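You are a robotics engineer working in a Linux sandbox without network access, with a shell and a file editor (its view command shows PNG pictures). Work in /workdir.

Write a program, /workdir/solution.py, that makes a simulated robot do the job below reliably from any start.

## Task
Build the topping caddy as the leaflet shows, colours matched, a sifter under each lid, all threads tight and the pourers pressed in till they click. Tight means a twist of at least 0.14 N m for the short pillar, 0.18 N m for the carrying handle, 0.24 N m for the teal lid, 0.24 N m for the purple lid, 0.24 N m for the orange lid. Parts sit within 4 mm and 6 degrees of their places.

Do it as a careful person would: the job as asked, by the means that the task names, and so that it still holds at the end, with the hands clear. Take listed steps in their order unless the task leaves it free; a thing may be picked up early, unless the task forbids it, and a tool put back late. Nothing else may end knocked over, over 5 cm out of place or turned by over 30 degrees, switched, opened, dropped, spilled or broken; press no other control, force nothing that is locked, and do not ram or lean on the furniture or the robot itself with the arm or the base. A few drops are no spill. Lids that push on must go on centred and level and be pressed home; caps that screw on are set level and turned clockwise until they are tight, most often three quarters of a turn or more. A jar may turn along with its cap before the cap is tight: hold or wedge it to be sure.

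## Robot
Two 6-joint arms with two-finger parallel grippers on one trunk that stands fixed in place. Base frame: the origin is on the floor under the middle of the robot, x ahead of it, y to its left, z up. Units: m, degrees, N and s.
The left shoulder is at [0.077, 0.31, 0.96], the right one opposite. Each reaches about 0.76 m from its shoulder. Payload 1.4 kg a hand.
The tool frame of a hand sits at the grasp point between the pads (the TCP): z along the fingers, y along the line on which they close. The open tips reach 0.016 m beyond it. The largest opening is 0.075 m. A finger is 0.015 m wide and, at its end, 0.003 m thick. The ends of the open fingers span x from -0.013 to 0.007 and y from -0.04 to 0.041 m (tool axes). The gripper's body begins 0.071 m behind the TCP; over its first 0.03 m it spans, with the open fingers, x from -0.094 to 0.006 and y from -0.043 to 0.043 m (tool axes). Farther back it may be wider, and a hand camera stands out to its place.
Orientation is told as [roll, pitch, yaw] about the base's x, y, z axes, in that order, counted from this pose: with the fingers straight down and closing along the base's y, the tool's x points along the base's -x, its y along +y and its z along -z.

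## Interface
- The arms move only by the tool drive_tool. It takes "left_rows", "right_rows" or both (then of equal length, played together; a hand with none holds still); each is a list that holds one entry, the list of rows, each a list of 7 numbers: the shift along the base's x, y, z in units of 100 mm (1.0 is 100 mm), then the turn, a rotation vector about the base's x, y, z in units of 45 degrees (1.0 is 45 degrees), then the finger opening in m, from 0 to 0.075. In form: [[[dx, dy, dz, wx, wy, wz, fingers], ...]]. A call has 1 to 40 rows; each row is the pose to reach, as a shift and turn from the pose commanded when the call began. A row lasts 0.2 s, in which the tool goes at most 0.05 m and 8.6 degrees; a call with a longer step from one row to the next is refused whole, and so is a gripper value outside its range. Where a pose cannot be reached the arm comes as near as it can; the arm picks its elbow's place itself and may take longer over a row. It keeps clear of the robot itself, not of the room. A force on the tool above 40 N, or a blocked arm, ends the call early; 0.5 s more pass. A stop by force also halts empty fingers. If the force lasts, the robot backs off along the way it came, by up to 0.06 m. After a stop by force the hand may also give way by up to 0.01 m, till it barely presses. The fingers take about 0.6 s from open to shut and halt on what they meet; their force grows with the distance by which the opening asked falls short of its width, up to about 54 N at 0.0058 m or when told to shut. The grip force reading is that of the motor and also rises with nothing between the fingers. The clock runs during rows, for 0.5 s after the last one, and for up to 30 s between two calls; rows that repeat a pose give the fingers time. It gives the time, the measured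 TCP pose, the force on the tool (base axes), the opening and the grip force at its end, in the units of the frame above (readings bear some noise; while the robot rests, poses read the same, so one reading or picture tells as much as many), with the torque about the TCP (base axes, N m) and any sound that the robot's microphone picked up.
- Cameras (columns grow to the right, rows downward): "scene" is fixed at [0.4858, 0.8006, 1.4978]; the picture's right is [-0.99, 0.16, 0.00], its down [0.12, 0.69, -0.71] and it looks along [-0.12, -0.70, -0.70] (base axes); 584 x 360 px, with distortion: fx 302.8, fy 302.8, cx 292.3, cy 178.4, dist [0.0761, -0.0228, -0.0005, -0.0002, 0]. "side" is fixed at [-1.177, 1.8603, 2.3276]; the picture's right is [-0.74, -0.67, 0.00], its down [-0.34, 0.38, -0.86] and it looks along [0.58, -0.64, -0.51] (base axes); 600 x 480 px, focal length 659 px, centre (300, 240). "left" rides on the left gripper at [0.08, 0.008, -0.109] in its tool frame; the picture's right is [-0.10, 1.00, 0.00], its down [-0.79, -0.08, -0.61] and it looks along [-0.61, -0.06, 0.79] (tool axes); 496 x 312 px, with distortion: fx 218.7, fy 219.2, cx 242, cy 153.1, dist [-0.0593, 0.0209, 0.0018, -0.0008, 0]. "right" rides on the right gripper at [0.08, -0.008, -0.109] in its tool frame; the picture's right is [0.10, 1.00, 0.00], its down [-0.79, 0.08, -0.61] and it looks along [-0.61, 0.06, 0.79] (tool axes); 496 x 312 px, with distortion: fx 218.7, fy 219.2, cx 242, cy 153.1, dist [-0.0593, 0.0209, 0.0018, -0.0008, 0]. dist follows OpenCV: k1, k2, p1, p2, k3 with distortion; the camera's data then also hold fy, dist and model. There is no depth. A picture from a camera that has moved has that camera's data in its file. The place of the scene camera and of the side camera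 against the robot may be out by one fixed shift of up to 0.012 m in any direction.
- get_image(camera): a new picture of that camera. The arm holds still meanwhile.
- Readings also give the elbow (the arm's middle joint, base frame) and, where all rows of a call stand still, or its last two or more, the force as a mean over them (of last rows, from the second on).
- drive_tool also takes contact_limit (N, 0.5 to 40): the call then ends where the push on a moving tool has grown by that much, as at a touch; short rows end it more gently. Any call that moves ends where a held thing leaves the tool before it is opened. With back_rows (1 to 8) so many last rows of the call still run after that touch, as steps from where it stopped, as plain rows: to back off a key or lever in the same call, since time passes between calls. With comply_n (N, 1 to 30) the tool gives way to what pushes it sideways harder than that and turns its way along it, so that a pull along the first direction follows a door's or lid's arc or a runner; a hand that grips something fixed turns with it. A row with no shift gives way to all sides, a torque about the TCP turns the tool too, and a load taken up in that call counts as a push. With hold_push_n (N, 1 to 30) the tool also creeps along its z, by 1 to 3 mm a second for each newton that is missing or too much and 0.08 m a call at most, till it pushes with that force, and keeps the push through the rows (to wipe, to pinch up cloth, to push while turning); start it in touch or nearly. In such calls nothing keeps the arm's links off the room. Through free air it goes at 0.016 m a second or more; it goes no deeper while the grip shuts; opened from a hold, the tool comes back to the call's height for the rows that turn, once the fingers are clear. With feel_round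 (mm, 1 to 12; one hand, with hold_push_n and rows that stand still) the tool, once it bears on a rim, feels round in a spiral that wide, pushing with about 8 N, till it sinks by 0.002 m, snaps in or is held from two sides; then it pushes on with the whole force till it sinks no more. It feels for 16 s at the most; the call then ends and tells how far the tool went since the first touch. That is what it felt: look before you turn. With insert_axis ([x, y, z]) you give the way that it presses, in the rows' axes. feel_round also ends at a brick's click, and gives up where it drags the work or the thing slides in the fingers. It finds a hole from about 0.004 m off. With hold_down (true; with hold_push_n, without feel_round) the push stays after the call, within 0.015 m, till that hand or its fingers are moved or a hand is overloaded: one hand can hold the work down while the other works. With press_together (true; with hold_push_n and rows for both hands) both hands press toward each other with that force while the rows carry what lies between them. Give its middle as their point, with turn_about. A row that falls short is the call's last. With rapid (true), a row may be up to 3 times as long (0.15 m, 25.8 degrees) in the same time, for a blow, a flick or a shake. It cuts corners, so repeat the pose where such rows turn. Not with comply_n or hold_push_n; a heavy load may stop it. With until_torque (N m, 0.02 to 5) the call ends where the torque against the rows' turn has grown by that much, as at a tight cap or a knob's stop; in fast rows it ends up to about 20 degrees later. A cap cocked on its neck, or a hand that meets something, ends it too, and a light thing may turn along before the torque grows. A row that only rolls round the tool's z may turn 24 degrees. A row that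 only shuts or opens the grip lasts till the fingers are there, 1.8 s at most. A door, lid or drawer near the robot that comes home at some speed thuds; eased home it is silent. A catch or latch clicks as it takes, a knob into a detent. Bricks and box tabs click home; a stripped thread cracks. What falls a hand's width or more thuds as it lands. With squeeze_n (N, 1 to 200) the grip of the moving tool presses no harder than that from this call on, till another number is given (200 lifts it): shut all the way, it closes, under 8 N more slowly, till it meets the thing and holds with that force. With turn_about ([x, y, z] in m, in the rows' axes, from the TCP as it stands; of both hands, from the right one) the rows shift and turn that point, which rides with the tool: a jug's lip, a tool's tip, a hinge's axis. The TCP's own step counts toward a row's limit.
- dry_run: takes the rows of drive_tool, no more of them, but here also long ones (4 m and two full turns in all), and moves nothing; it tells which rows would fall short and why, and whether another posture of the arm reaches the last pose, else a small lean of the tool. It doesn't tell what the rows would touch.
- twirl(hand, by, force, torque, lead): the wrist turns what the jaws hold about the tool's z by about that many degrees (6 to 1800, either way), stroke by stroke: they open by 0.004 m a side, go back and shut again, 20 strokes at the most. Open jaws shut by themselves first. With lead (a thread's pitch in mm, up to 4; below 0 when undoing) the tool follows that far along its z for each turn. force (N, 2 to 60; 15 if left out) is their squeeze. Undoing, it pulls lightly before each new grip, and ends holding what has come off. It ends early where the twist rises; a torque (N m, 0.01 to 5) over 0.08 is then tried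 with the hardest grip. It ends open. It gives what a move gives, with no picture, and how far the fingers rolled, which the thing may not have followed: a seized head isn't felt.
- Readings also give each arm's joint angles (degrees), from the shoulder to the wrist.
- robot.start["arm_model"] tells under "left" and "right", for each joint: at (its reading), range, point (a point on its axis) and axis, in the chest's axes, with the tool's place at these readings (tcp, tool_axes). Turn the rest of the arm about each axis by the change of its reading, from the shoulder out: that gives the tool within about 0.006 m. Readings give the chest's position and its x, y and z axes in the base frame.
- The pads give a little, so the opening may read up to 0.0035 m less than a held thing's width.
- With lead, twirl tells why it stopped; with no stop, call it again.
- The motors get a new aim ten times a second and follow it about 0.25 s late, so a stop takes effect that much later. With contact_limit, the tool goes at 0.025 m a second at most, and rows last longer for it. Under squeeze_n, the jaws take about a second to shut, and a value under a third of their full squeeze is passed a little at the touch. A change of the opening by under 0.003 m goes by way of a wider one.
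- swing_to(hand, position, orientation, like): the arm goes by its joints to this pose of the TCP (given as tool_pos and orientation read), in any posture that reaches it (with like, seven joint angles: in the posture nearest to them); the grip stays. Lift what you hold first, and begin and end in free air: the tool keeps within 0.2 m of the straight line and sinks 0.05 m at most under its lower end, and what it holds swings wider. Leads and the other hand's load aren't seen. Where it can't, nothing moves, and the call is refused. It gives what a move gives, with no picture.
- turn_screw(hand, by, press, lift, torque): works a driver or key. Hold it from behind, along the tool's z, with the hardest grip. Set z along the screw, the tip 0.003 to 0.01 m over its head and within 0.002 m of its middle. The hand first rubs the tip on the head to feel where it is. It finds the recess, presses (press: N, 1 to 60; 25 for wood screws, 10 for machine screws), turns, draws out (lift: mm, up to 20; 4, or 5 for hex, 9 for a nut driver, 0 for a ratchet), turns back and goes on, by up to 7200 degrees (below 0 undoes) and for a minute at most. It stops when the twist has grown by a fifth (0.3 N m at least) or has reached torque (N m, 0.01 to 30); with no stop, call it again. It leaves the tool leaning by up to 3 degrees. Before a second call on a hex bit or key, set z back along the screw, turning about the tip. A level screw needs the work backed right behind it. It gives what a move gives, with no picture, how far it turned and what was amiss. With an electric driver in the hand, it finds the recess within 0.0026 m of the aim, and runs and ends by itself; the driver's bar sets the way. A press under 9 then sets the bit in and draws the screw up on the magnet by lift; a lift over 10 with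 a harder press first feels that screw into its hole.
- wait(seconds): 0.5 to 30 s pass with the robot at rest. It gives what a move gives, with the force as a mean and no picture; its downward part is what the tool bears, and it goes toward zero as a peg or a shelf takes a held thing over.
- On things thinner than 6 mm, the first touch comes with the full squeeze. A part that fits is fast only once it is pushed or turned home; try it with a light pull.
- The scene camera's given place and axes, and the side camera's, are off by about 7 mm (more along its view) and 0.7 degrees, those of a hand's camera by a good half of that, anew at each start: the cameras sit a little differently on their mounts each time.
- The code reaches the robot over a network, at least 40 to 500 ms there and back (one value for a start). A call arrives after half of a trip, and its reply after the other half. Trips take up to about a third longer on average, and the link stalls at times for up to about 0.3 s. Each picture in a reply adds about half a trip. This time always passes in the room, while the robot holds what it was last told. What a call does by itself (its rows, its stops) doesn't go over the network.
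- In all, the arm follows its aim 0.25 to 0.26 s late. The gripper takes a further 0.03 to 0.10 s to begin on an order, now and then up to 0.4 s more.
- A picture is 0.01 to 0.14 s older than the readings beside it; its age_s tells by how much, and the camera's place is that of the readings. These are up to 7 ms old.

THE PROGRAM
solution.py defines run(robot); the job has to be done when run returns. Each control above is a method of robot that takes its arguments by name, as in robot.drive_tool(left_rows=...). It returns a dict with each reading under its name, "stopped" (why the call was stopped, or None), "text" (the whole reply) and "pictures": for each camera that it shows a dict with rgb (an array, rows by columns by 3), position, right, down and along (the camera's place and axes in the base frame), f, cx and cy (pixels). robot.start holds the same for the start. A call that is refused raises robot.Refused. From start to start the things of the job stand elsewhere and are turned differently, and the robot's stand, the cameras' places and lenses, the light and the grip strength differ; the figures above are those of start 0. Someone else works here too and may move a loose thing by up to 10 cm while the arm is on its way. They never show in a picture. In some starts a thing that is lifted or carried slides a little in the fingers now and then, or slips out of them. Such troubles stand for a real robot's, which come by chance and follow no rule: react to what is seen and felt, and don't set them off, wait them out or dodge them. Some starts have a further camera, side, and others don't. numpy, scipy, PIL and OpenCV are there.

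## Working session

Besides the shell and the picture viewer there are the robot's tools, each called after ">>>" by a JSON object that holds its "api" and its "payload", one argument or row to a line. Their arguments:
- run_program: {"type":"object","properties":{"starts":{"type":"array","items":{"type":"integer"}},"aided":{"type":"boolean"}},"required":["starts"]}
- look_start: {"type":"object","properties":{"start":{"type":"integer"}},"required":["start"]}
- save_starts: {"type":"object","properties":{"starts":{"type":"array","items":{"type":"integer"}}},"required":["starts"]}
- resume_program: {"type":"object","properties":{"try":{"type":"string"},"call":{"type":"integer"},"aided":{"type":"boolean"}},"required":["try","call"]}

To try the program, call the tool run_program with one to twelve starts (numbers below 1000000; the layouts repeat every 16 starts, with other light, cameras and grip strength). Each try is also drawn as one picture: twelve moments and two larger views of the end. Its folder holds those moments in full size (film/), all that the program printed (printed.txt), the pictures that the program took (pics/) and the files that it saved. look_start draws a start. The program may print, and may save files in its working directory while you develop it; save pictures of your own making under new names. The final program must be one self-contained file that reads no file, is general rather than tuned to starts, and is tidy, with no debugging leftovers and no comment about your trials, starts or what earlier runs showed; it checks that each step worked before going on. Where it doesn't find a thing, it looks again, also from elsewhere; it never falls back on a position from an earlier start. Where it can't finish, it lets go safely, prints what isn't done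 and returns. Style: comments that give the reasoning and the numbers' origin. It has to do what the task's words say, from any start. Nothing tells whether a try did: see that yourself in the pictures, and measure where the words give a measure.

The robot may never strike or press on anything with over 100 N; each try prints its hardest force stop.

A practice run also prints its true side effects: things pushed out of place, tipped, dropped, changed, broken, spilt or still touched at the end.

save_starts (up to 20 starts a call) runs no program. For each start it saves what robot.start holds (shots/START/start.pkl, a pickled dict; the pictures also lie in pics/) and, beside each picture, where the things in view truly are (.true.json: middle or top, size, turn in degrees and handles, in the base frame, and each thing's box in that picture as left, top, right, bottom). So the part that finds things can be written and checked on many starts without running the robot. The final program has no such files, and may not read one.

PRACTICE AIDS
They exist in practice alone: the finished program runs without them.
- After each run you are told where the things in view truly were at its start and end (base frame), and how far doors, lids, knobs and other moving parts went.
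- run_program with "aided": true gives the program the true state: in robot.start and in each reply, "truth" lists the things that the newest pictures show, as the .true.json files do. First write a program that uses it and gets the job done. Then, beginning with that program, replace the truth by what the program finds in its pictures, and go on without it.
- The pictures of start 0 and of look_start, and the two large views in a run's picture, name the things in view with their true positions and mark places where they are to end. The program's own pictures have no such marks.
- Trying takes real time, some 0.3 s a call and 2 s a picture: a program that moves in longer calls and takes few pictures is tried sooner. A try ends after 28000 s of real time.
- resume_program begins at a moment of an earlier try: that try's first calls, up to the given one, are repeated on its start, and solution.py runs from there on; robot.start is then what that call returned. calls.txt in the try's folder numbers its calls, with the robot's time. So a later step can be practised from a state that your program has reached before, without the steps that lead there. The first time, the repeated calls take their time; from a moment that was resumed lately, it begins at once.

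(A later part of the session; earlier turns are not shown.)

```bash
cd /workdir/dev; cat lib.py dv.py rec.py mk.py ed.py ov.py rp.py; ls; nproc; free -g
```

```text
import glob,sys,pickle
for _f in sorted(glob.glob('/workdir/src/*.py')): exec(compile(open(_f).read(),_f,'exec'))
np.set_printoptions(suppress=True,linewidth=220,precision=3)
def overlay(pic,items,scale=2,crop=None,flip=True):
    im=cv2.resize(pic['rgb'][...,::-1],None,fx=scale,fy=scale,interpolation=cv2.INTER_CUBIC)
    for uv,col in items:
        for q in uv:
            if np.abs(q).max()<2000: cv2.circle(im,tuple((((q+.5)*scale-.5)*16).astype(int).tolist()),16,col,-1,cv2.LINE_AA,4)
    if crop: im=im[crop[1]*scale:crop[3]*scale,crop[0]*scale:crop[2]*scale]
    return cv2.rotate(im,cv2.ROTATE_180) if flip else im
sys.path.insert(0,'/workdir')
from mont import mont
def truth_of(start):
    import json
    out=[]
    for f in sorted(glob.glob(f'/workdir/shots/{start%16}/pics/*.true.json')):
        for t in json.load(open(f))['things']:
            if not any(t['name']==o['name'] and np.allclose(t['centre'],o['centre'],atol=.003) for o in out): out.append(t)
    return out
TN={'base':'caddy base','plate':'guard plate','pillar':'short pillar','handle':'carrying handle'}
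def compare(p,truth):
    n=TN.get(p.name,'sifter insert' if 'sifter' in p.name else p.name)
    c=[t for t in truth if t['name']==n]
    if not c: return None
    t=min(c,key=lambda t:length(np.array(t['centre'])-p.middle()))
    return (p.middle()-t['centre'])*1e3,t
def drawall(b,view,pic,scale=2,crop=None):
    items=[]
    for p in b.things():
        if p is b.rack: continue
        o=view.outline(p.shape.edges,p.world(),[s for k,g in b.screens(view.camera.parent).items() if k is not p for s in g])
        items.append((o[0],(0,255,0)))
    return overlay(pic,items,scale,crop)
def loadrun(run):
    f=glob.glob(f'/workdir/runs/{run}*/log.pkl')[0]
    return pickle.load(open(f,'rb'))
def alltruth(st,log):
    out=[]
    for r in [st]+[x[2] for x in log]:
        for t in r.get('truth') or []:
            if not any(t['name']==o['name'] and np.allclose(t['centre'],o['centre'],atol=.003) for o in out): out.append(t)
    return out
class Fake:
    def get_image(s,camera): return s.next
def relook(run,note):
    st,log=loadrun(run); r=Fake(); r.start=st; b=Bench(r); b.note=lambda *a:note(b,*a)
    for i,(n,k,rep) in enumerate(log):
        if 'left_tool_pos' in rep:
            for a in b.arms: a.read(rep)
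        if n=='get_image':
            r.next=rep; b.i=i; b.pic=rep['pictures'][k['camera']]; b.look(b.left if k['camera']=='left' else b.right)
    return b,alltruth(st,log)
exec(compile(open('/workdir/dev/dv.py').read(),'dv.py','exec'))
# helpers for experiments
import os,glob
U=np.repeat([MM,DEG],3)
def ckpt(b,name):
    r=b.robot; n=b.__dict__.pop('note',None); b.robot=None
    t=[x[2]['time_s'] for x in r.log if 'time_s' in x[2]]
    pickle.dump(b,open(f'ck_{name}.pkl','wb')); b.robot=r
    if n: b.note=n
    print(f'## checkpoint {name} call {len(r.log)} t={t[-1] if t else 0}')
def restore(r,run,name,cls):
    b=pickle.load(open(glob.glob(f'/workdir/runs/{run}*/ck_{name}.pkl')[0],'rb')); b.robot=r; b.__class__=cls
    for a in b.arms: a.read(r.start)
    b.base.shape,b.plate.shape,b.pillar.shape,b.handle.shape,b.rack.shape=BASE,PLATE,PILLAR,HANDLE,RACK
    for s in b.sifters: s.shape=SIFTER
    for d,f in ((b.cruets,cruet_shape),(b.pourers,pourer_shape),(b.shakers,shaker_shape),(b.lids,lid_shape)):
        for c in d: d[c].shape=f(c)
    return b
def tru(b,p,label=''):
    c=compare(p,getattr(b.robot,'latest',[]))
    print(' ',label,p.name,*(('belief-truth',c[0].round(1),'truth',c[1]['centre'],c[1]['yaw'],c[1]['tilt'],'belief yaw %.0f tilt %.1f'%(yaw_of(p.world())/DEG,tilt_of(p.world())/DEG)) if c else ['no truth']))
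def last(b): return [x[2] for x in b.robot.log if 'time_s' in x[2]][-1]
def show(*Ss):
    for i,l in enumerate(LEANS): print('%3.0f'%(l/DEG),*[''.join('.' if v<=0 else str(min(9,int(v*10))) for v in S[i]) for S in Ss])
def tr(b,p):
    if isinstance(p,str): t=[t for t in b.robot.latest if t['name']==p]; t=t[0] if t else None
    else: c=compare(p,getattr(b.robot,'latest',[])); t=c and c[1]
    return '%s %s %s'%((np.array(t['centre'])*1e3).round().astype(int),t['yaw'],t['tilt']) if t else '?'
def st(b,arm,label='',*names):
    r=last(b)
    extra=[l[:110] for l in r['text'].split('\n') if l.split(':')[0].split('_')[0] not in('left','right','time','chest position','chest axes') and 'joints allow' not in l]
    print(' ',label,'z %.1f h %.1f'%((arm.world()[2,3]-TABLE)/MM,heading_of(arm.world())/DEG),'F',r[arm.side+'_wrist_force'],r[arm.side+'_ft_torque'],'w',r[arm.side+'_grip_width'],r[arm.side+'_gripper_force'],*[tr(b,n) for n in names],extra or '')
def verbose(b,parts,more=()):
    def note(what,*a):
        if what=='measure' and a[1] in parts and a[2].shown: f=a[2]; print('    see',a[0].camera.parent.side[0],a[1].name,'%d/%d'%(f.matched,f.shown),'s %.1f'%f.surprise(),(f.nudge/U).round(1))
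        if what=='plan': print('plan',a[0].name,'%.2f'%a[1],a[2].arm.side,'h %.0f lean %.0f head %.0f -> %.0f'%(a[2].grip.height/MM,a[2].lean/DEG,a[2].heading/DEG,a[3].heading/DEG))
        if what=='twist': print('    twist',a[2],'%.1f'%(heading_of(a[0].world())/DEG),tr(b,a[1]),*[tr(b,m) for m in more])
        if what=='stroke': print('    stroke %.0f'%(heading_of(a[0].world())/DEG),last(b)[a[0].side+'_ft_torque'][2],'STOP' if last(b)['stopped'] else '',tr(b,a[1]),*[tr(b,m) for m in more])
        if what=='doubt': print('    doubt %.2f at %.0f'%(a[0]/MM,a[1]/DEG))
        if what=='lowered': print('    lowered',(a[2].offset(a[1])/MM).round(1),tr(b,a[1]),tr(b,a[2].parent))
    b.note=note
def weigh(b,arm):
    f=np.mean([b.call('wait',seconds=.5)[arm.side+'_wrist_force'] for _ in range(1)],0); print('  force',f,'sag',(arm.sag/DEG).round(2))
def job(b,part,seat,more=()):
    verbose(b,[part],more); take,give=b.plan(part,seat); b.pick(take,part); weigh(b,take.arm); b.insert(give,part,seat); return give
def done(b,hold,part,seat):
    print('left',b.leave(hold,part,seat),(seat.offset(part)/MM).round(1),tr(b,part),tr(b,seat.parent),tr(b,b.base)); b.park(hold.arm)
def watch(b):
    """saves an overlay for each look"""
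    os.makedirs('ov',exist_ok=True); old=b.note
    def note(what,*a):
        old(what,*a)
        if what=='look':
            pic=b.robot.log[-1][2]['pictures'][a[0].camera.parent.side]
            cv2.imwrite('ov/%03d.jpg'%len(b.robot.log),drawall(b,a[0],pic))
    b.note=note
def job(b,part,seat,more=()):
    verbose(b,[part],more); watch(b); take,give=b.plan(part,seat); b.pick(take,part); weigh(b,take.arm); b.insert(give,part,seat); return give
def nm(p): return p.name.replace(' ','_')
def err(b,p,ref=None):
    """belief minus truth of p relative to ref, mm"""
    L=getattr(b.robot,'latest',[]); c=compare(p,L); d=ref and compare(ref,L)
    if not c: return '?'
    return str((c[0]-(d[0] if d else 0)).round().astype(int)).replace('  ',' ')+'t%s'%c[1]['tilt']
def logged(b):
    cur={}
    def P(*a): print('[%d]'%len(b.robot.log),*a)
    def note(what,*a):
        if what=='plan':
            cur['p']=a[0]; P('plan',a[0].name,'%.2f'%a[1],*([a[2].arm.side,'h %.0f lean %.0f head %.0f -> %.0f'%(a[2].grip.height/MM,a[2].lean/DEG,a[2].heading/DEG,a[3].heading/DEG)] if a[1] else []))
        if what=='measure' and a[2].shown and (a[1] is cur.get('p') or a[1].carrier() or a[1] is cur.get('s')):
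            f=a[2]; P('   see',a[0].camera.parent.side[0],a[1].name,'%d/%d'%(f.matched,f.shown),'s %.1f'%f.surprise(),(f.nudge/U).round(1))
        if what=='twist': print('     twist',a[2],'%.1f'%(heading_of(a[0].world())/DEG),tr(b,a[1]),tr(b,a[1].parent))
        if what=='stroke': P('   stroke %.0f'%(heading_of(a[0].world())/DEG),last(b)[a[0].side+'_ft_torque'][2],last(b)[a[0].side+'_wrist_force'],'STOP' if last(b)['stopped'] else '',tr(b,a[1]),tr(b,a[1].parent))
        if what=='doubt': print('    doubt %.2f at %.0f'%(a[0]/MM,a[1]/DEG))
        if what=='lowered': P('   lowered to %.1f'%(a[3]/MM),(a[2].offset(a[1])/MM).round(1),'err',err(b,a[1],a[2].parent),'F',last(b)[a[0].side+'_wrist_force'])
        if what=='drag': P('   drag',(a[0]/U).round(1),tr(b,b.base),tr(b,b.pillar))
        if what=='press': P('   press',a[3],b.snaps,(a[2].offset(a[1])/MM).round(1))
        if what=='meeting': P('   meeting',a[0],a[1])
        if what=='drive' and a[1]['stopped'] and 'torque' not in a[1]['stopped']: P('   STOPPED',a[1]['stopped'])
        if what=='drive':
            h=[l for l in a[1]['text'].split('\n') if l.startswith('heard')]
            if h: P('   ',h)
    b.note=note; watch(b)
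    def checkpoint(name,*extra):
        b.extra=extra; del b.checkpoint; ckpt(b,'%s_%s'%(nm(cur['p']) if 'p' in cur else '',name)); b.checkpoint=checkpoint
    b.checkpoint=checkpoint; b.cur=cur
def restore(r,run,name,cls=None):
    b=pickle.load(open(glob.glob(f'/workdir/runs/{run}*/ck_{name}.pkl')[0],'rb')); b.robot=r; b.__class__=Job
    for a in b.arms: a.read(r.start)
    b.base.shape,b.plate.shape,b.pillar.shape,b.handle.shape,b.rack.shape=BASE,PLATE,PILLAR,HANDLE,RACK
    for s in b.sifters: s.shape=SIFTER
    for d,f in ((b.cruets,cruet_shape),(b.pourers,pourer_shape),(b.shakers,shaker_shape),(b.lids,lid_shape)):
        for c in d: d[c].shape=f(c)
    old=b.__dict__.get('cur',{}); logged(b); b.cur.update(old); return b
def rest(b,until=None):
    for part,seat,finish in b.steps():
        if part.seat: continue
        s=seat(); b.cur['s']=s.parent; b.fit(part,s,finish)
        print('  DONE',part.name,(s.offset(part)/MM).round(1),tr(b,part),tr(b,s.parent),tr(b,b.base)); b.checkpoint('done')
        if part.name==until: break
def handgap(TR,wR,TL,wL):
    A=[(s,TR@T) for s,T in hand_solids('right',wR)]; B=[(s,TL@T) for s,T in hand_solids('left',wL)]
    best=(9,)
    for i,(a,Ta) in enumerate(A):
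        for j,(s,T) in enumerate(B):
            best=min(best,(s.distance(apply(inverse(T)@Ta,a.skin)).min(),i,j))
    return '%.0f(%d,%d)'%(best[0]/MM,*best[1:])
import time
def logged(b):
    cur=b.__dict__.get('cur',{}); t0=time.time()
    def P(*a): print('[%d]'%len(b.robot.log),*a)
    def note(what,*a):
        if what=='plan':
            cur['p']=a[0]; P('plan',a[0].name,'%.2f'%a[1],*([a[2].arm.side,'h %.0f lean %.0f head %.0f -> %.0f'%(a[2].grip.height/MM,a[2].lean/DEG,a[2].heading/DEG,a[3].heading/DEG)] if a[1] else []))
        if what=='measure' and a[2].shown and (a[1] is cur.get('p') or a[1].carrier() or a[1] is b.base or a[2].shown>14 and a[2].surprise()>=5):
            f=a[2]; P('   see',a[0].camera.parent.side[0],a[1].name,'%d/%d'%(f.matched,f.shown),'s %.1f'%f.surprise(),(f.nudge/U).round(1))
        if what=='twist': print('     twist',a[2],'%.1f'%(heading_of(a[0].world())/DEG),tr(b,a[1]),tr(b,a[1].parent))
        if what=='stroke': P('   stroke %.0f'%(heading_of(a[0].world())/DEG),last(b)[a[0].side+'_ft_torque'][2],last(b)[a[0].side+'_wrist_force'],'STOP' if last(b)['stopped'] else '',tr(b,a[1]),tr(b,a[1].parent))
        if what=='doubt': print('    doubt %.2f at %.0f'%(a[0]/MM,a[1]/DEG))
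        if what=='lowered': P('   lowered to %.1f'%(a[3]/MM),(a[2].offset(a[1])/MM).round(1),'err',err(b,a[1],a[2].parent),'F',last(b)[a[0].side+'_wrist_force'])
        if what=='drag': P('   drag',(a[0]/U).round(1),tr(b,b.base),tr(b,b.pillar))
        if what=='press': P('   press',a[3],b.snaps,(a[2].offset(a[1])/MM).round(1))
        if what=='meeting': P('   meeting %.2f'%a[0],a[1].foot,'%.0f %.0f'%(a[1].heading/DEG,a[1].facing/DEG))
        if what=='drive' and a[1]['stopped'] and 'torque' not in a[1]['stopped']: P('   STOPPED',a[1]['stopped'])
        if what=='drive':
            h=[l for l in a[1]['text'].split('\n') if l.startswith('heard')]
            if h: P('   ',h)
        if what=='trouble': P('TROUBLE',a[0]); b.checkpoint('trouble%d'%len(b.robot.log))
        if what=='done':
            p=a[0]; P('DONE',p.name,(p.seat.offset(p)/MM).round(1),tr(b,p),tr(b,p.parent),tr(b,b.base),'wall %.0f cpu %.0f'%(time.time()-t0,time.process_time())); b.checkpoint('done%d'%b.done)
    b.note=note; watch(b)
    def checkpoint(name,*extra):
        b.extra=extra; del b.checkpoint; ckpt(b,name if name[:4] in('done','trou','surv') else '%s_%s'%(nm(cur['p']),name)); b.checkpoint=checkpoint
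    b.checkpoint=checkpoint; b.cur=cur
def whole(r,b=None):
    if b is None: b=Job(r); logged(b)
    g=dict(globals()); g['Job']=lambda r:b
    type(run)(run.__code__,g)(r)
    if b.done<21: raise RuntimeError('stopped at step %d'%b.done)
# development wrapper: records all calls, so that a try can be replayed offline
import pickle,time,copy
class Recorder:
    def __init__(s,robot): s._r=robot; s.start=robot.start; s.Refused=robot.Refused; s.log=[]; s.truth={}; s.take(robot.start)
    def take(s,r):
        if r.get('truth') is not None:
            s.latest=r['truth']
    def __getattr__(s,name):
        if name.startswith('_') or name=='latest': raise AttributeError(name)
        f=getattr(s._r,name)
        def g(**k):
            r=f(**k); s.log.append((name,k,r)); s.take(r); return r
        return g
    def save(s): pickle.dump((s.start,s.log),open('log.pkl','wb'))
# usage: mk.py experiment.py   -> solution.py runs dev/<experiment> on top of src
import sys
open('/workdir/solution.py','w').write(f'''import sys; sys.path.insert(0,'/workdir/dev')
import lib, rec, traceback
exec(compile(open('/workdir/dev/{sys.argv[1]}').read(),'{sys.argv[1]}','exec'),lib.__dict__)
def run(robot):
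    r=rec.Recorder(robot)
    out=sys.stdout; sys.stdout=open('log.txt','w',buffering=1); end='ok'
    try: lib.experiment(r)
    except Exception as x: traceback.print_exc(file=sys.stdout); end=repr(x)[:150]
    finally: r.save(); sys.stdout.close(); sys.stdout=out; print(end)
''')
class Ed:
    def __init__(s,f): s.f='/workdir/src/'+f; s.s=open(s.f).read()
    def rep(s,a,b):
        assert a in s.s,('missing',a)
        s.s=s.s.replace(a,b); s.save(); return s
    def cut(s,a,b,new):
        i=s.s.index(a); j=s.s.index(b,i+1) if b else len(s.s); s.s=s.s[:i]+new+s.s[j:]; s.save(); return s
    def save(s): open(s.f,'w').write(s.s)
import cv2,sys,glob,numpy as np
# ov.py RUN i[:x0,y0,x1,y1] ...   (crop in the flipped 2x picture)
run=glob.glob(f'/workdir/runs/{sys.argv[1]}*')[0]; ims=[]
for a in sys.argv[2:]:
    i,*c=a.split(':'); im=cv2.imread(f'{run}/ov/{int(i):03d}.jpg'); x0,y0,x1,y1=map(int,c[0].split(',')) if c else (236,150,756,624)
    im=cv2.resize(im[y0:y1,x0:x1],(520,474)); cv2.putText(im,i,(4,14),0,.5,(0,0,255)); ims.append(im)
while len(ims)%3: ims.append(ims[0]*0)
cv2.imwrite('/workdir/v/a.png',np.vstack([np.hstack(ims[i:i+3]) for i in range(0,len(ims),3)]))
from lib import *
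import sys
st,log=loadrun(sys.argv[1])
for i in map(int,sys.argv[2:]):
    n,k,r=log[i-1]
    print(i,n,[(a,len(v[0]) if 'rows' in a else v) for a,v in k.items()],r.get('left_joint angles'),r.get('right_joint angles'),[l[:400] for l in r['text'].split('\n') if l.split(':')[0].split('_')[0] not in('left','right','time','chest position','chest axes')])
__pycache__
an1.py
an2.py
an3.py
an4.py
c0.py
c1.py
c2.py
cal.py
cal2.py
cal3.pkl
cal3.py
cal4.py
cal5.py
cal_006_start0.pkl
cal_006_start3.pkl
cal_006_start7.pkl
dv.py
e1.py
ed.py
ed1.py
ed2.py
ed3.py
ed4.py
ed5.py
ed6.py
ed7.py
ed8.py
ed9.py
ex1.py
f1.py
f2.py
feas.py
feas2.py
g1.py
g2.pkl
g2.py
g3.py
g4.py
g5.py
g6.py
hue.py
k1.py
kin.py
lay.py
lay2.py
lib.py
lib0.py
m.sh
mk.py
mock.py
ov
ov.py
p1.py
q0.py
q1.py
q2.py
q3.py
q4.py
rec.py
rp.py
scan.py
sv.py
sv2.py
sv3.py
t1.py
t2.py
two.py
v0.py
v2.py
virt.py
w1.py
w2.py
x1.py
x2.py
x3.py
x4.py
2
               total        used        free      shared  buff/cache   available
Mem:               3           0           3           0           0           3
Swap:              0           0           0
```

```bash
cd /workdir/runs; sed -n 1,60p 034_start36/log.txt | cut -c1-170; echo ======; sed -n 1,50p 034_start40/log.txt | cut -c1-170; cd ../dev; python3 ov.py 034_start36 51 52 53 54 55 56
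```

```text
[6]    see l base 258/268 s 1.9 [-8.9 -8.3  1.1 -0.6  0.3 -0. ]
[8]    see l base 307/312 s 0.7 [-0.  -0.2  0.1  0.  -0.2 -0. ]
[14]    see l base 177/180 s 0.9 [-0.1 -0.8  0.  -0.2  0.1 -0.1]
[16]    see l base 306/308 s 0.5 [ 0.  -0.   0.1 -0.1 -0.1 -0.1]
[19]    see r base 392/405 s 0.0 [ 0.1  0.3 -0.3 -0.   0.  -0. ]
[21]    see r base 184/188 s 1.3 [-0.7 -0.1  1.1  0.1 -0.1  0.3]
[23]    see r base 163/171 s 0.8 [-0.8  0.1  0.   0.1  0.1  0.1]
[34]    see l base 235/244 s 0.9 [ 0.5 -0.9 -0.1 -0.2 -0.  -0.1]
[36]    see l base 288/289 s 0.6 [-0.1 -0.1 -0.3  0.  -0.1 -0. ]
[39]    see l base 438/442 s 1.5 [-0.   1.   0.4 -0.   0.1  0. ]
[41]    see l base 374/385 s 0.9 [ 0.7  0.1 -0.  -0.1 -0.1  0.1]
[43]    see l base 290/294 s 0.4 [ 0.  -0.   0.1  0.  -0.  -0. ]
## checkpoint survey call 44 t=74.3
[44] plan pillar 1.00 left h 19 lean 30 head -56 -> -30
[46]    see l pillar 78/81 s 0.7 [ 0.4 -0.2 -0.2  0.2  0.4 -0.3]
[52]    see l base 449/451 s 1.5 [ 0.   0.5  1.   0.  -0.  -0. ]
[52]    see l pillar 21/71 s 2.8 [-10.3   6.3   9.8  -0.5   0.   -0.2]
[53]    see l base 447/451 s 0.9 [-0.2  0.3  0.4 -0.   0.   0. ]
[53]    see l pillar 28/44 s 1.7 [-2.6  1.7  3.1 -2.8 -4.7  1.9]
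    doubt 1.60 at 148
[55]    see r base 344/347 s 0.9 [ 0.6  0.9  0.7  0.1 -0.1 -0.1]
[61]    lowered to 4.0 [ 0.5  0.4 14. ] err [ 0 0 10]t0 F [-6.7, 2.9, 8.0]
[62]    lowered to 4.0 [ 0.3  0.3 14.5] err [ 0 0 10]t0 F [-3.7, 2.6, 1.6]
[63]    lowered to 4.0 [ 1.1  0.1 15. ] err [ 0 -1 11]t0 F [0.3, 0.4, 1.5]
[65]    see l base 444/462 s 0.7 [-0.2 -0.4  0.3 -0.  -0.1 -0. ]
[65]    see l pillar 22/47 s 2.5 [ 8.1 -5.1 -5.7 -0.1  2.7  1.4]
    doubt 1.94 at 148
[70]    lowered to 4.0 [ 0.1  0.6 14.2] err [ 1 0 10]t0 F [-2.4, 1.5, 8.9]
[71]    lowered to 4.0 [ 0.1  0.6 14.8] err [ 1 0 11]t0 F [0.1, 0.0, 1.3]
[72]    lowered to 4.0 [ 0.4  0.3 14.7] err [ 0 0 10]t0 F [-0.6, 0.1, 1.9]
[74]    see l base 445/464 s 0.4 [-0.3  0.2  0.2 -0.  -0.   0. ]
[74]    see l pillar 24/48 s 2.4 [ 7.2 -4.5 -5.5  0.4  3.4  1.4]
    doubt 2.19 at 148
[79]    lowered to 4.0 [ 1.   0.3 14. ] err [ 0 -1 10]t0 F [-1.8, 1.7, 9.1]
[80]    lowered to 4.0 [-0.2  0.5 14.5] err [ 0 0 10]t1 F [0.0, -0.2, 2.1]
[81]    lowered to 4.0 [ 0.8 -0.1 14.2] err [ 0 -1 10]t0 F [0.2, -0.1, 4.2]
[83]    see l base 434/459 s 0.4 [-0.4  0.2  0.2  0.   0.  -0. ]
[83]    see l orange lid 27/41 s 7.4 [  24.1 -109.2  -35.6    4.6    0.6   -1.2]
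[83]    see l pillar 34/46 s 1.6 [ 5.5 -3.4 -3.8  1.3  2.2  1.2]
    doubt 2.17 at 147
[88]    lowered to 4.0 [ 0.7  1.2 13.5] err [ 3 -1 9]t5 F [-3.0, 2.4, 6.9]
[89]    lowered to 4.0 [ 0.1  0.8 13.6] err [ 3 -1 9]t5 F [0.1, -0.9, 0.7]
[90]    lowered to 4.0 [ 0.5  1.1 14.2] err [ 3 -1 9]t5 F [0.3, -1.1, -0.9]
the pillar does not go in; trying again
[91] TROUBLE the pillar does not go in
## checkpoint trouble91 call 91 t=191.7
[93]    see l pillar 29/44 s 1.1 [ 0.5 -0.6  0.5  1.2 -0.  -1. ]
[99]    see l pillar 81/83 s 0.8 [ 0.6 -0.8 -0.9 -0.2 -0.  -2.3]
[102]    see l base 429/442 s 0.6 [-0.7  0.8 -0.6  0.1  0.1 -0. ]
[102]    see l pillar 35/39 s 0.4 [ 0.5 -2.5 -2.7 -0.3 -0.3  0.3]
[105]    see r base 286/294 s 1.0 [-0.8 -1.1 -0.2  0.   0.1  0.1]
[105]    see r pillar 29/36 s 1.9 [  2.7   5.  -13.1   1.2  -0.2  -0.3]
[107]    see r base 177/192 s 1.6 [ 0.  -2.  -0.1  0.   0.2 -0.1]
[107]    see r pillar 57/71 s 2.5 [ 1.4  3.2 -5.1  0.9 -0.8 -1.5]
[108] plan pillar 0.99 right h 19 lean 30 head -2 -> 72
[110]    see r base 240/281 s 1.1 [-0.1 -0.5  1.2  0.2 -0.  -0.1]
[110]    see r pillar 74/80 s 0.7 [ 1.1  0.2 -1.2 -0.1 -0.  -0.6]
[116]    see r base 421/425 s 1.2 [ 0.2  0.8  1.   0.1 -0.2  0.1]
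[116]    see r pillar 29/62 s 1.8 [-0.7 -3.3  3.  -0.7  1.6 -0.6]
    doubt 0.99 at 72
======
[6]    see l base 256/261 s 0.9 [ 0.3 -0.2  2.3 -0.  -0.1 -0.1]
[8]    see l base 282/290 s 0.9 [-0.7 -0.5  0.9 -0.   0.1  0. ]
[14]    see l base 320/324 s 1.1 [-0.4 -1.3 -0.1  0.   0.  -0.2]
[16]    see l base 184/189 s 0.5 [ 0.7 -0.4 -0.   0.  -0.1 -0. ]
[19]    see r base 374/383 s 0.0 [ 0.2  0.  -0.2 -0.1 -0.   0.1]
[21]    see r base 167/169 s 1.3 [-1.9 -0.5  0.6 -0.  -0.1  0.2]
[23]    see r base 131/138 s 1.3 [-2.1  0.  -1.  -0.   0.1  0.2]
## checkpoint survey call 30 t=53.0
[30] plan pillar 1.00 left h 19 lean 30 head -46 -> -27
[32]    see l pillar 71/83 s 2.7 [-2.2  3.   2.  -0.1 -0.1 -2. ]
[38]    see l base 482/487 s 1.7 [ 1.3 -0.4  0.7 -0.1 -0.  -0.1]
[38]    see l pillar 26/63 s 1.7 [ 0.2  0.1  0.4 -1.6  0.5 -1. ]
[39]    see l base 482/488 s 0.7 [-0.   0.1  0.1 -0.   0.1 -0.1]
[39]    see l pillar 31/49 s 1.8 [-2.6  1.8  2.3 -1.7 -0.3 -1.1]
    doubt 1.61 at 151
[41]    see r base 295/321 s 1.9 [ 0.7  1.7 -1.2  0.2  0.   0.1]
[47]    lowered to 4.0 [ 0.5  4.1 14.5] err [ 1 0 10]t7 F [-0.1, -0.5, 6.6]
[48]    lowered to 4.0 [ 0.6  3.9 14.8] err [ 1 0 11]t8 F [0.5, -1.6, 1.0]
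[49]    lowered to 4.0 [ 1.2  3.3 14.2] err [ 0 0 10]t7 F [-3.3, 0.9, 0.9]
[51]    see l base 496/496 s 1.2 [-1.1 -0.3  0.2 -0.1  0.1 -0.2]
[51]    see l pillar 19/47 s 1.4 [-3.8  1.8  2.5  0.1  2.4 -1.2]
[52]    see l base 496/496 s 0.5 [-0.2  0.1  0.2 -0.   0.  -0. ]
[52]    see l pillar 19/35 s 2.5 [-2.9  1.4 16.  -2.4 -3.  -1.3]
    doubt 2.31 at 151
[57]    lowered to 4.0 [ 0.4  4.  14.2] err [ 0 1 10]t7 F [2.9, -1.9, 6.1]
[58]    lowered to 4.0 [-0.1  2.5 14.7] err [-1 1 10]t7 F [3.1, -2.3, 1.5]
[59]    lowered to 4.0 [ 0.3  1.  14.4] err [-1 1 10]t7 F [2.9, -1.1, -0.2]
[61]    see l base 494/495 s 2.9 [-2.8  1.5 -0.1  0.1  0.3 -0. ]
[61]    see l pillar 27/53 s 2.9 [ 2.3 -1.2 -5.8  6.9 13.8 -0.1]
    doubt 2.53 at 151
[66]    lowered to 4.0 [-0.2  0.4 15. ] err [-2 2 11]t8 F [1.9, -1.3, 7.6]
[67]    lowered to 4.0 [-0.4 -1.4 14.6] err [-3 3 10]t8 F [3.0, -1.0, 0.8]
[68]    lowered to 4.0 [-0.3 -1.  14.8] err [-3 3 11]t8 F [3.8, -3.0, 1.5]
[70]    see l base 493/495 s 5.0 [-5.5  2.8  0.1  0.1  0.2  0.1]
[70]    see l pillar 39/62 s 2.3 [-3.1  1.   3.8 -5.5 -7.3 -1.8]
    doubt 2.19 at 147
[75]    lowered to 4.0 [ 3.9  1.1 16.6] err [-7 0 13]t20 F [-1.4, -3.1, 8.6]
[76]    lowered to 4.0 [ 3.2  0.7 17.5] err [-8 2 14]t21 F [-1.2, -3.7, 5.2]
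[77]    lowered to 4.0 [ 3.3  0.9 18.1] err [-8 2 15]t21 F [2.3, -5.4, 5.0]
the pillar does not go in; trying again
[78] TROUBLE the pillar does not go in
## checkpoint trouble78 call 78 t=170.2
out of the left arm's reach; trying again
[78] TROUBLE out of the left arm's reach
## checkpoint trouble78 call 78 t=170.2
out of the left arm's reach; trying again
[78] TROUBLE out of the left arm's reach
## checkpoint trouble78 call 78 t=170.2
out of the left arm's reach; trying again
[78] TROUBLE out of the left arm's reach[ WARN:0@0.009] global loadsave.cpp:275 findDecoder imread_('/workdir/runs/034_start36/ov/051.jpg'): can't open/read file: check file path/integrity
Traceback (most recent call last):
  File "/workdir/dev/ov.py", line 6, in <module>
    im=cv2.resize(im[y0:y1,x0:x1],(520,474)); cv2.putText(im,i,(4,14),0,.5,(0,0,255)); ims.append(im)
                  ~~^^^^^^^^^^^^^
TypeError: 'NoneType' object is not subscriptable
```

View /workdir/v/a.png

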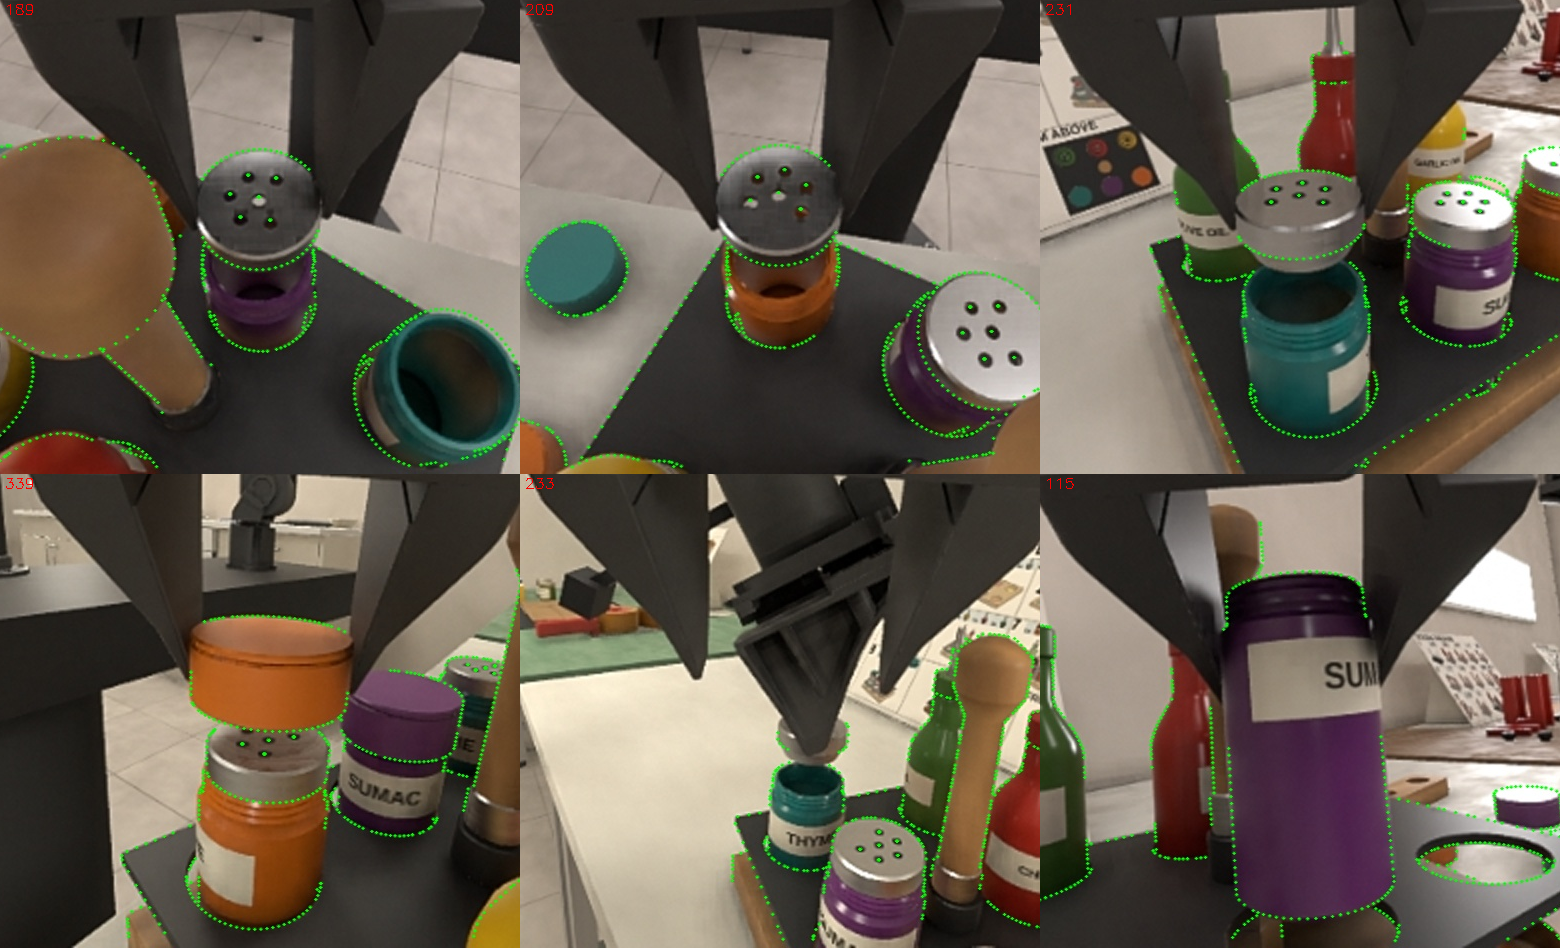

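```bash
cd /workdir/dev; python3 ov.py 034_start36 46 52 53 55 65 116
```

```text
(no output)
```

View /workdir/v/a.png

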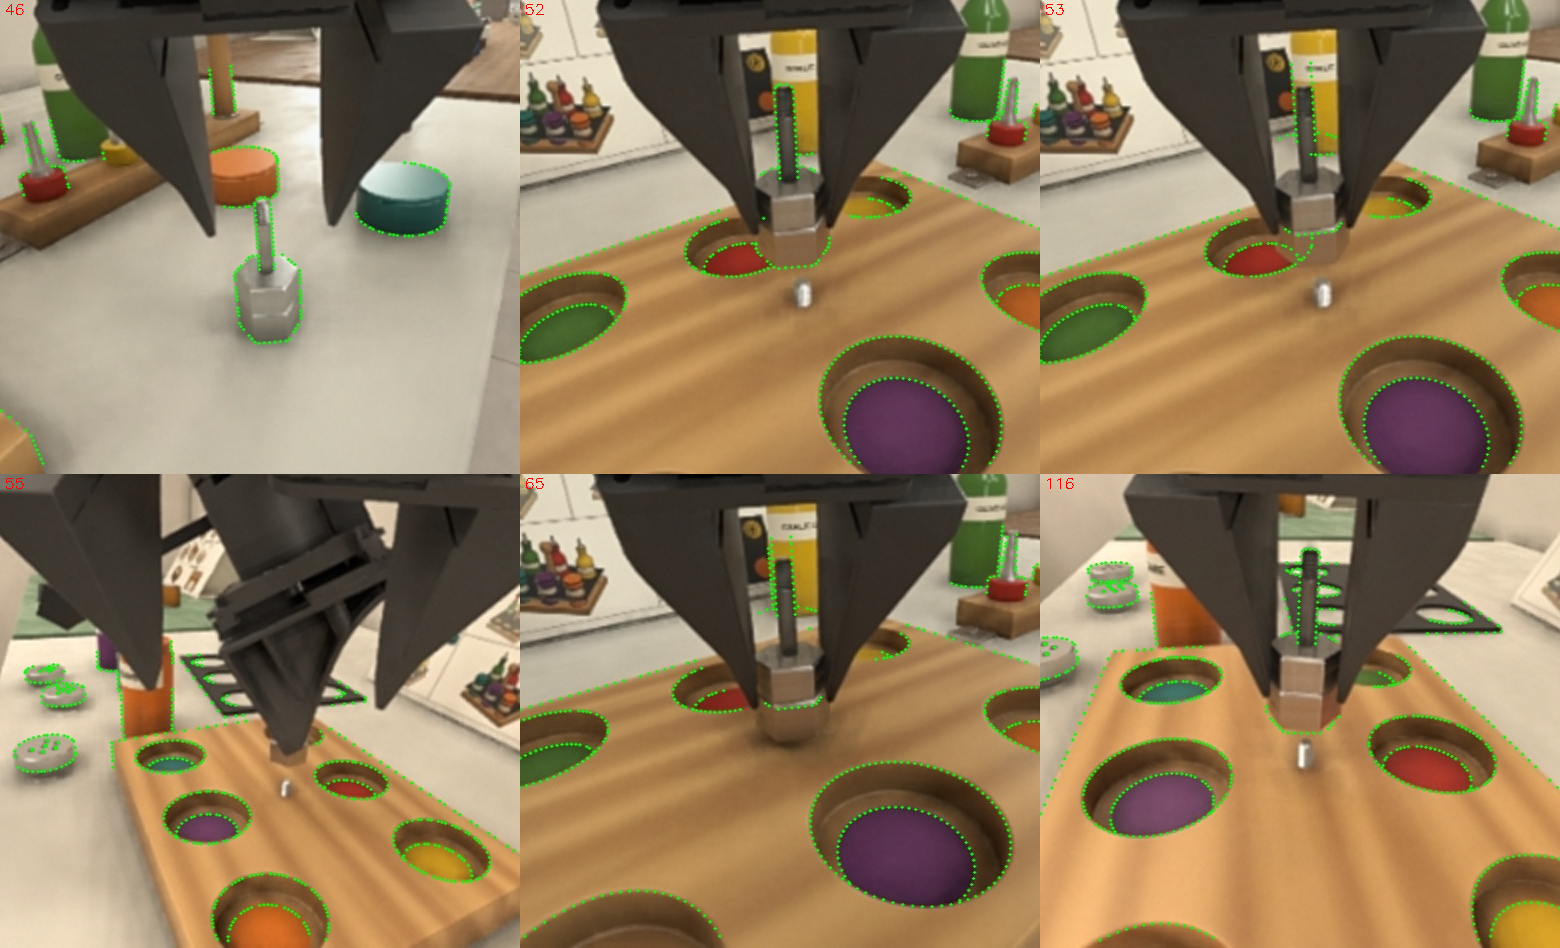

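```bash
cd /workdir/runs; for s in 33 34 35 36 37 38 39 40; do echo == $s; grep -B4 "TROUBLE.*not where" 034_start$s/log.txt | grep -v "trying again\|checkpoint" | cut -c1-150; done
```

```text
== 33
[476] plan sifter 2 0.72 left h 18 lean 7 head 26 -> -112
[478]    see l sifter 2 6/24 s 3.9 [ 0.1 -0.8 -2.  -4.5  8.2 -0.6]
[478] TROUBLE the sifter 2 is not where it was
--
[747] plan teal lid 0.88 left h 14 lean 38 head -64 -> -33
[750]    see l teal lid 53/84 s 0.7 [-0.1  0.9  0.7  0.7  0.4  0. ]
[750] TROUBLE the teal lid is not where it was
== 34
[31] plan pillar 1.00 left h 19 lean 30 head -57 -> -27
[33]    see l pillar 63/79 s 5.3 [ 3.8 -0.6 -3.1 -1.5  0.4  1.2]
[33] TROUBLE the pillar is not where it was
== 35
== 36
== 37
== 38
[591] plan purple lid 0.73 left h 14 lean 45 head -55 -> 9
[593]    see l purple lid 58/84 s 0.4 [-0.3  0.6  0.3  0.2  0.3  0. ]
[593] TROUBLE the purple lid is not where it was
--
[600]    see r purple lid 72/79 s 1.3 [-0.4 -0.1  0.8 -1.1  1.6 -0.2]
[601] plan purple lid 0.66 right h 14 lean 45 head -59 -> 15
[603]    see r purple lid 57/84 s 1.4 [ 0.7  0.1 -0.2 -0.   0.4  0.1]
[603] TROUBLE the purple lid is not where it was
--
[610]    see r purple lid 73/80 s 1.5 [-0.3 -0.1  0.5 -1.5  1.8 -0. ]
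[611] plan purple lid 0.44 left h 14 lean 45 head -55 -> 9
[613]    see l purple lid 56/83 s 0.8 [0.  0.6 0.3 0.2 0.5 0.1]
[613] TROUBLE the purple lid is not where it was
--
[620]    see r purple lid 75/79 s 1.2 [-0.5 -0.5  0.6 -1.1  1.  -0. ]
[621] plan purple lid 0.40 right h 14 lean 45 head -59 -> 15
[623]    see r purple lid 56/84 s 1.2 [ 0.4  0.3 -0.2 -0.2  0.4  0.2]
[623] TROUBLE the purple lid is not where it was
== 39
[551] plan sifter 3 0.75 left h 18 lean 0 head 1 -> -144
[553]    see l sifter 3 17/24 s 1.6 [ 3.3 -0.1 -7.  -0.4 -3.7  0.1]
[553] TROUBLE the sifter 3 is not where it was
--
[584] plan purple lid 0.73 left h 14 lean 45 head -62 -> 11
[586]    see l purple lid 48/84 s 0.7 [0.  0.7 0.4 0.  0.2 0.1]
[586] TROUBLE the purple lid is not where it was
== 40
```

```bash
cd /workdir/dev; cat > ovs.py <<'E'
import cv2,sys,glob,numpy as np
# ovs.py RUN:i[:x0,y0,x1,y1] ...
ims=[]
for a in sys.argv[1:]:
    r,i,*c=a.split(':'); run=glob.glob(f'/workdir/runs/{r}*')[0]; im=cv2.imread(f'{run}/ov/{int(i):03d}.jpg'); x0,y0,x1,y1=map(int,c[0].split(',')) if c else (236,150,756,624)
    im=cv2.resize(im[y0:y1,x0:x1],(460,420)); cv2.putText(im,r[-2:]+':'+i,(4,14),0,.5,(0,0,255)); ims.append(im)
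while len(ims)%3: ims.append(ims[0]*0)
cv2.imwrite('/workdir/v/a.png',np.vstack([np.hstack(ims[i:i+3]) for i in range(0,len(ims),3)]))
E
C=340,280,660,572; python3 ovs.py 034_start33:478:$C 034_start33:750:$C 034_start34:33:$C 034_start38:593:$C 034_start39:553:$C 034_start39:586:$C
```

```text
(no output)
```

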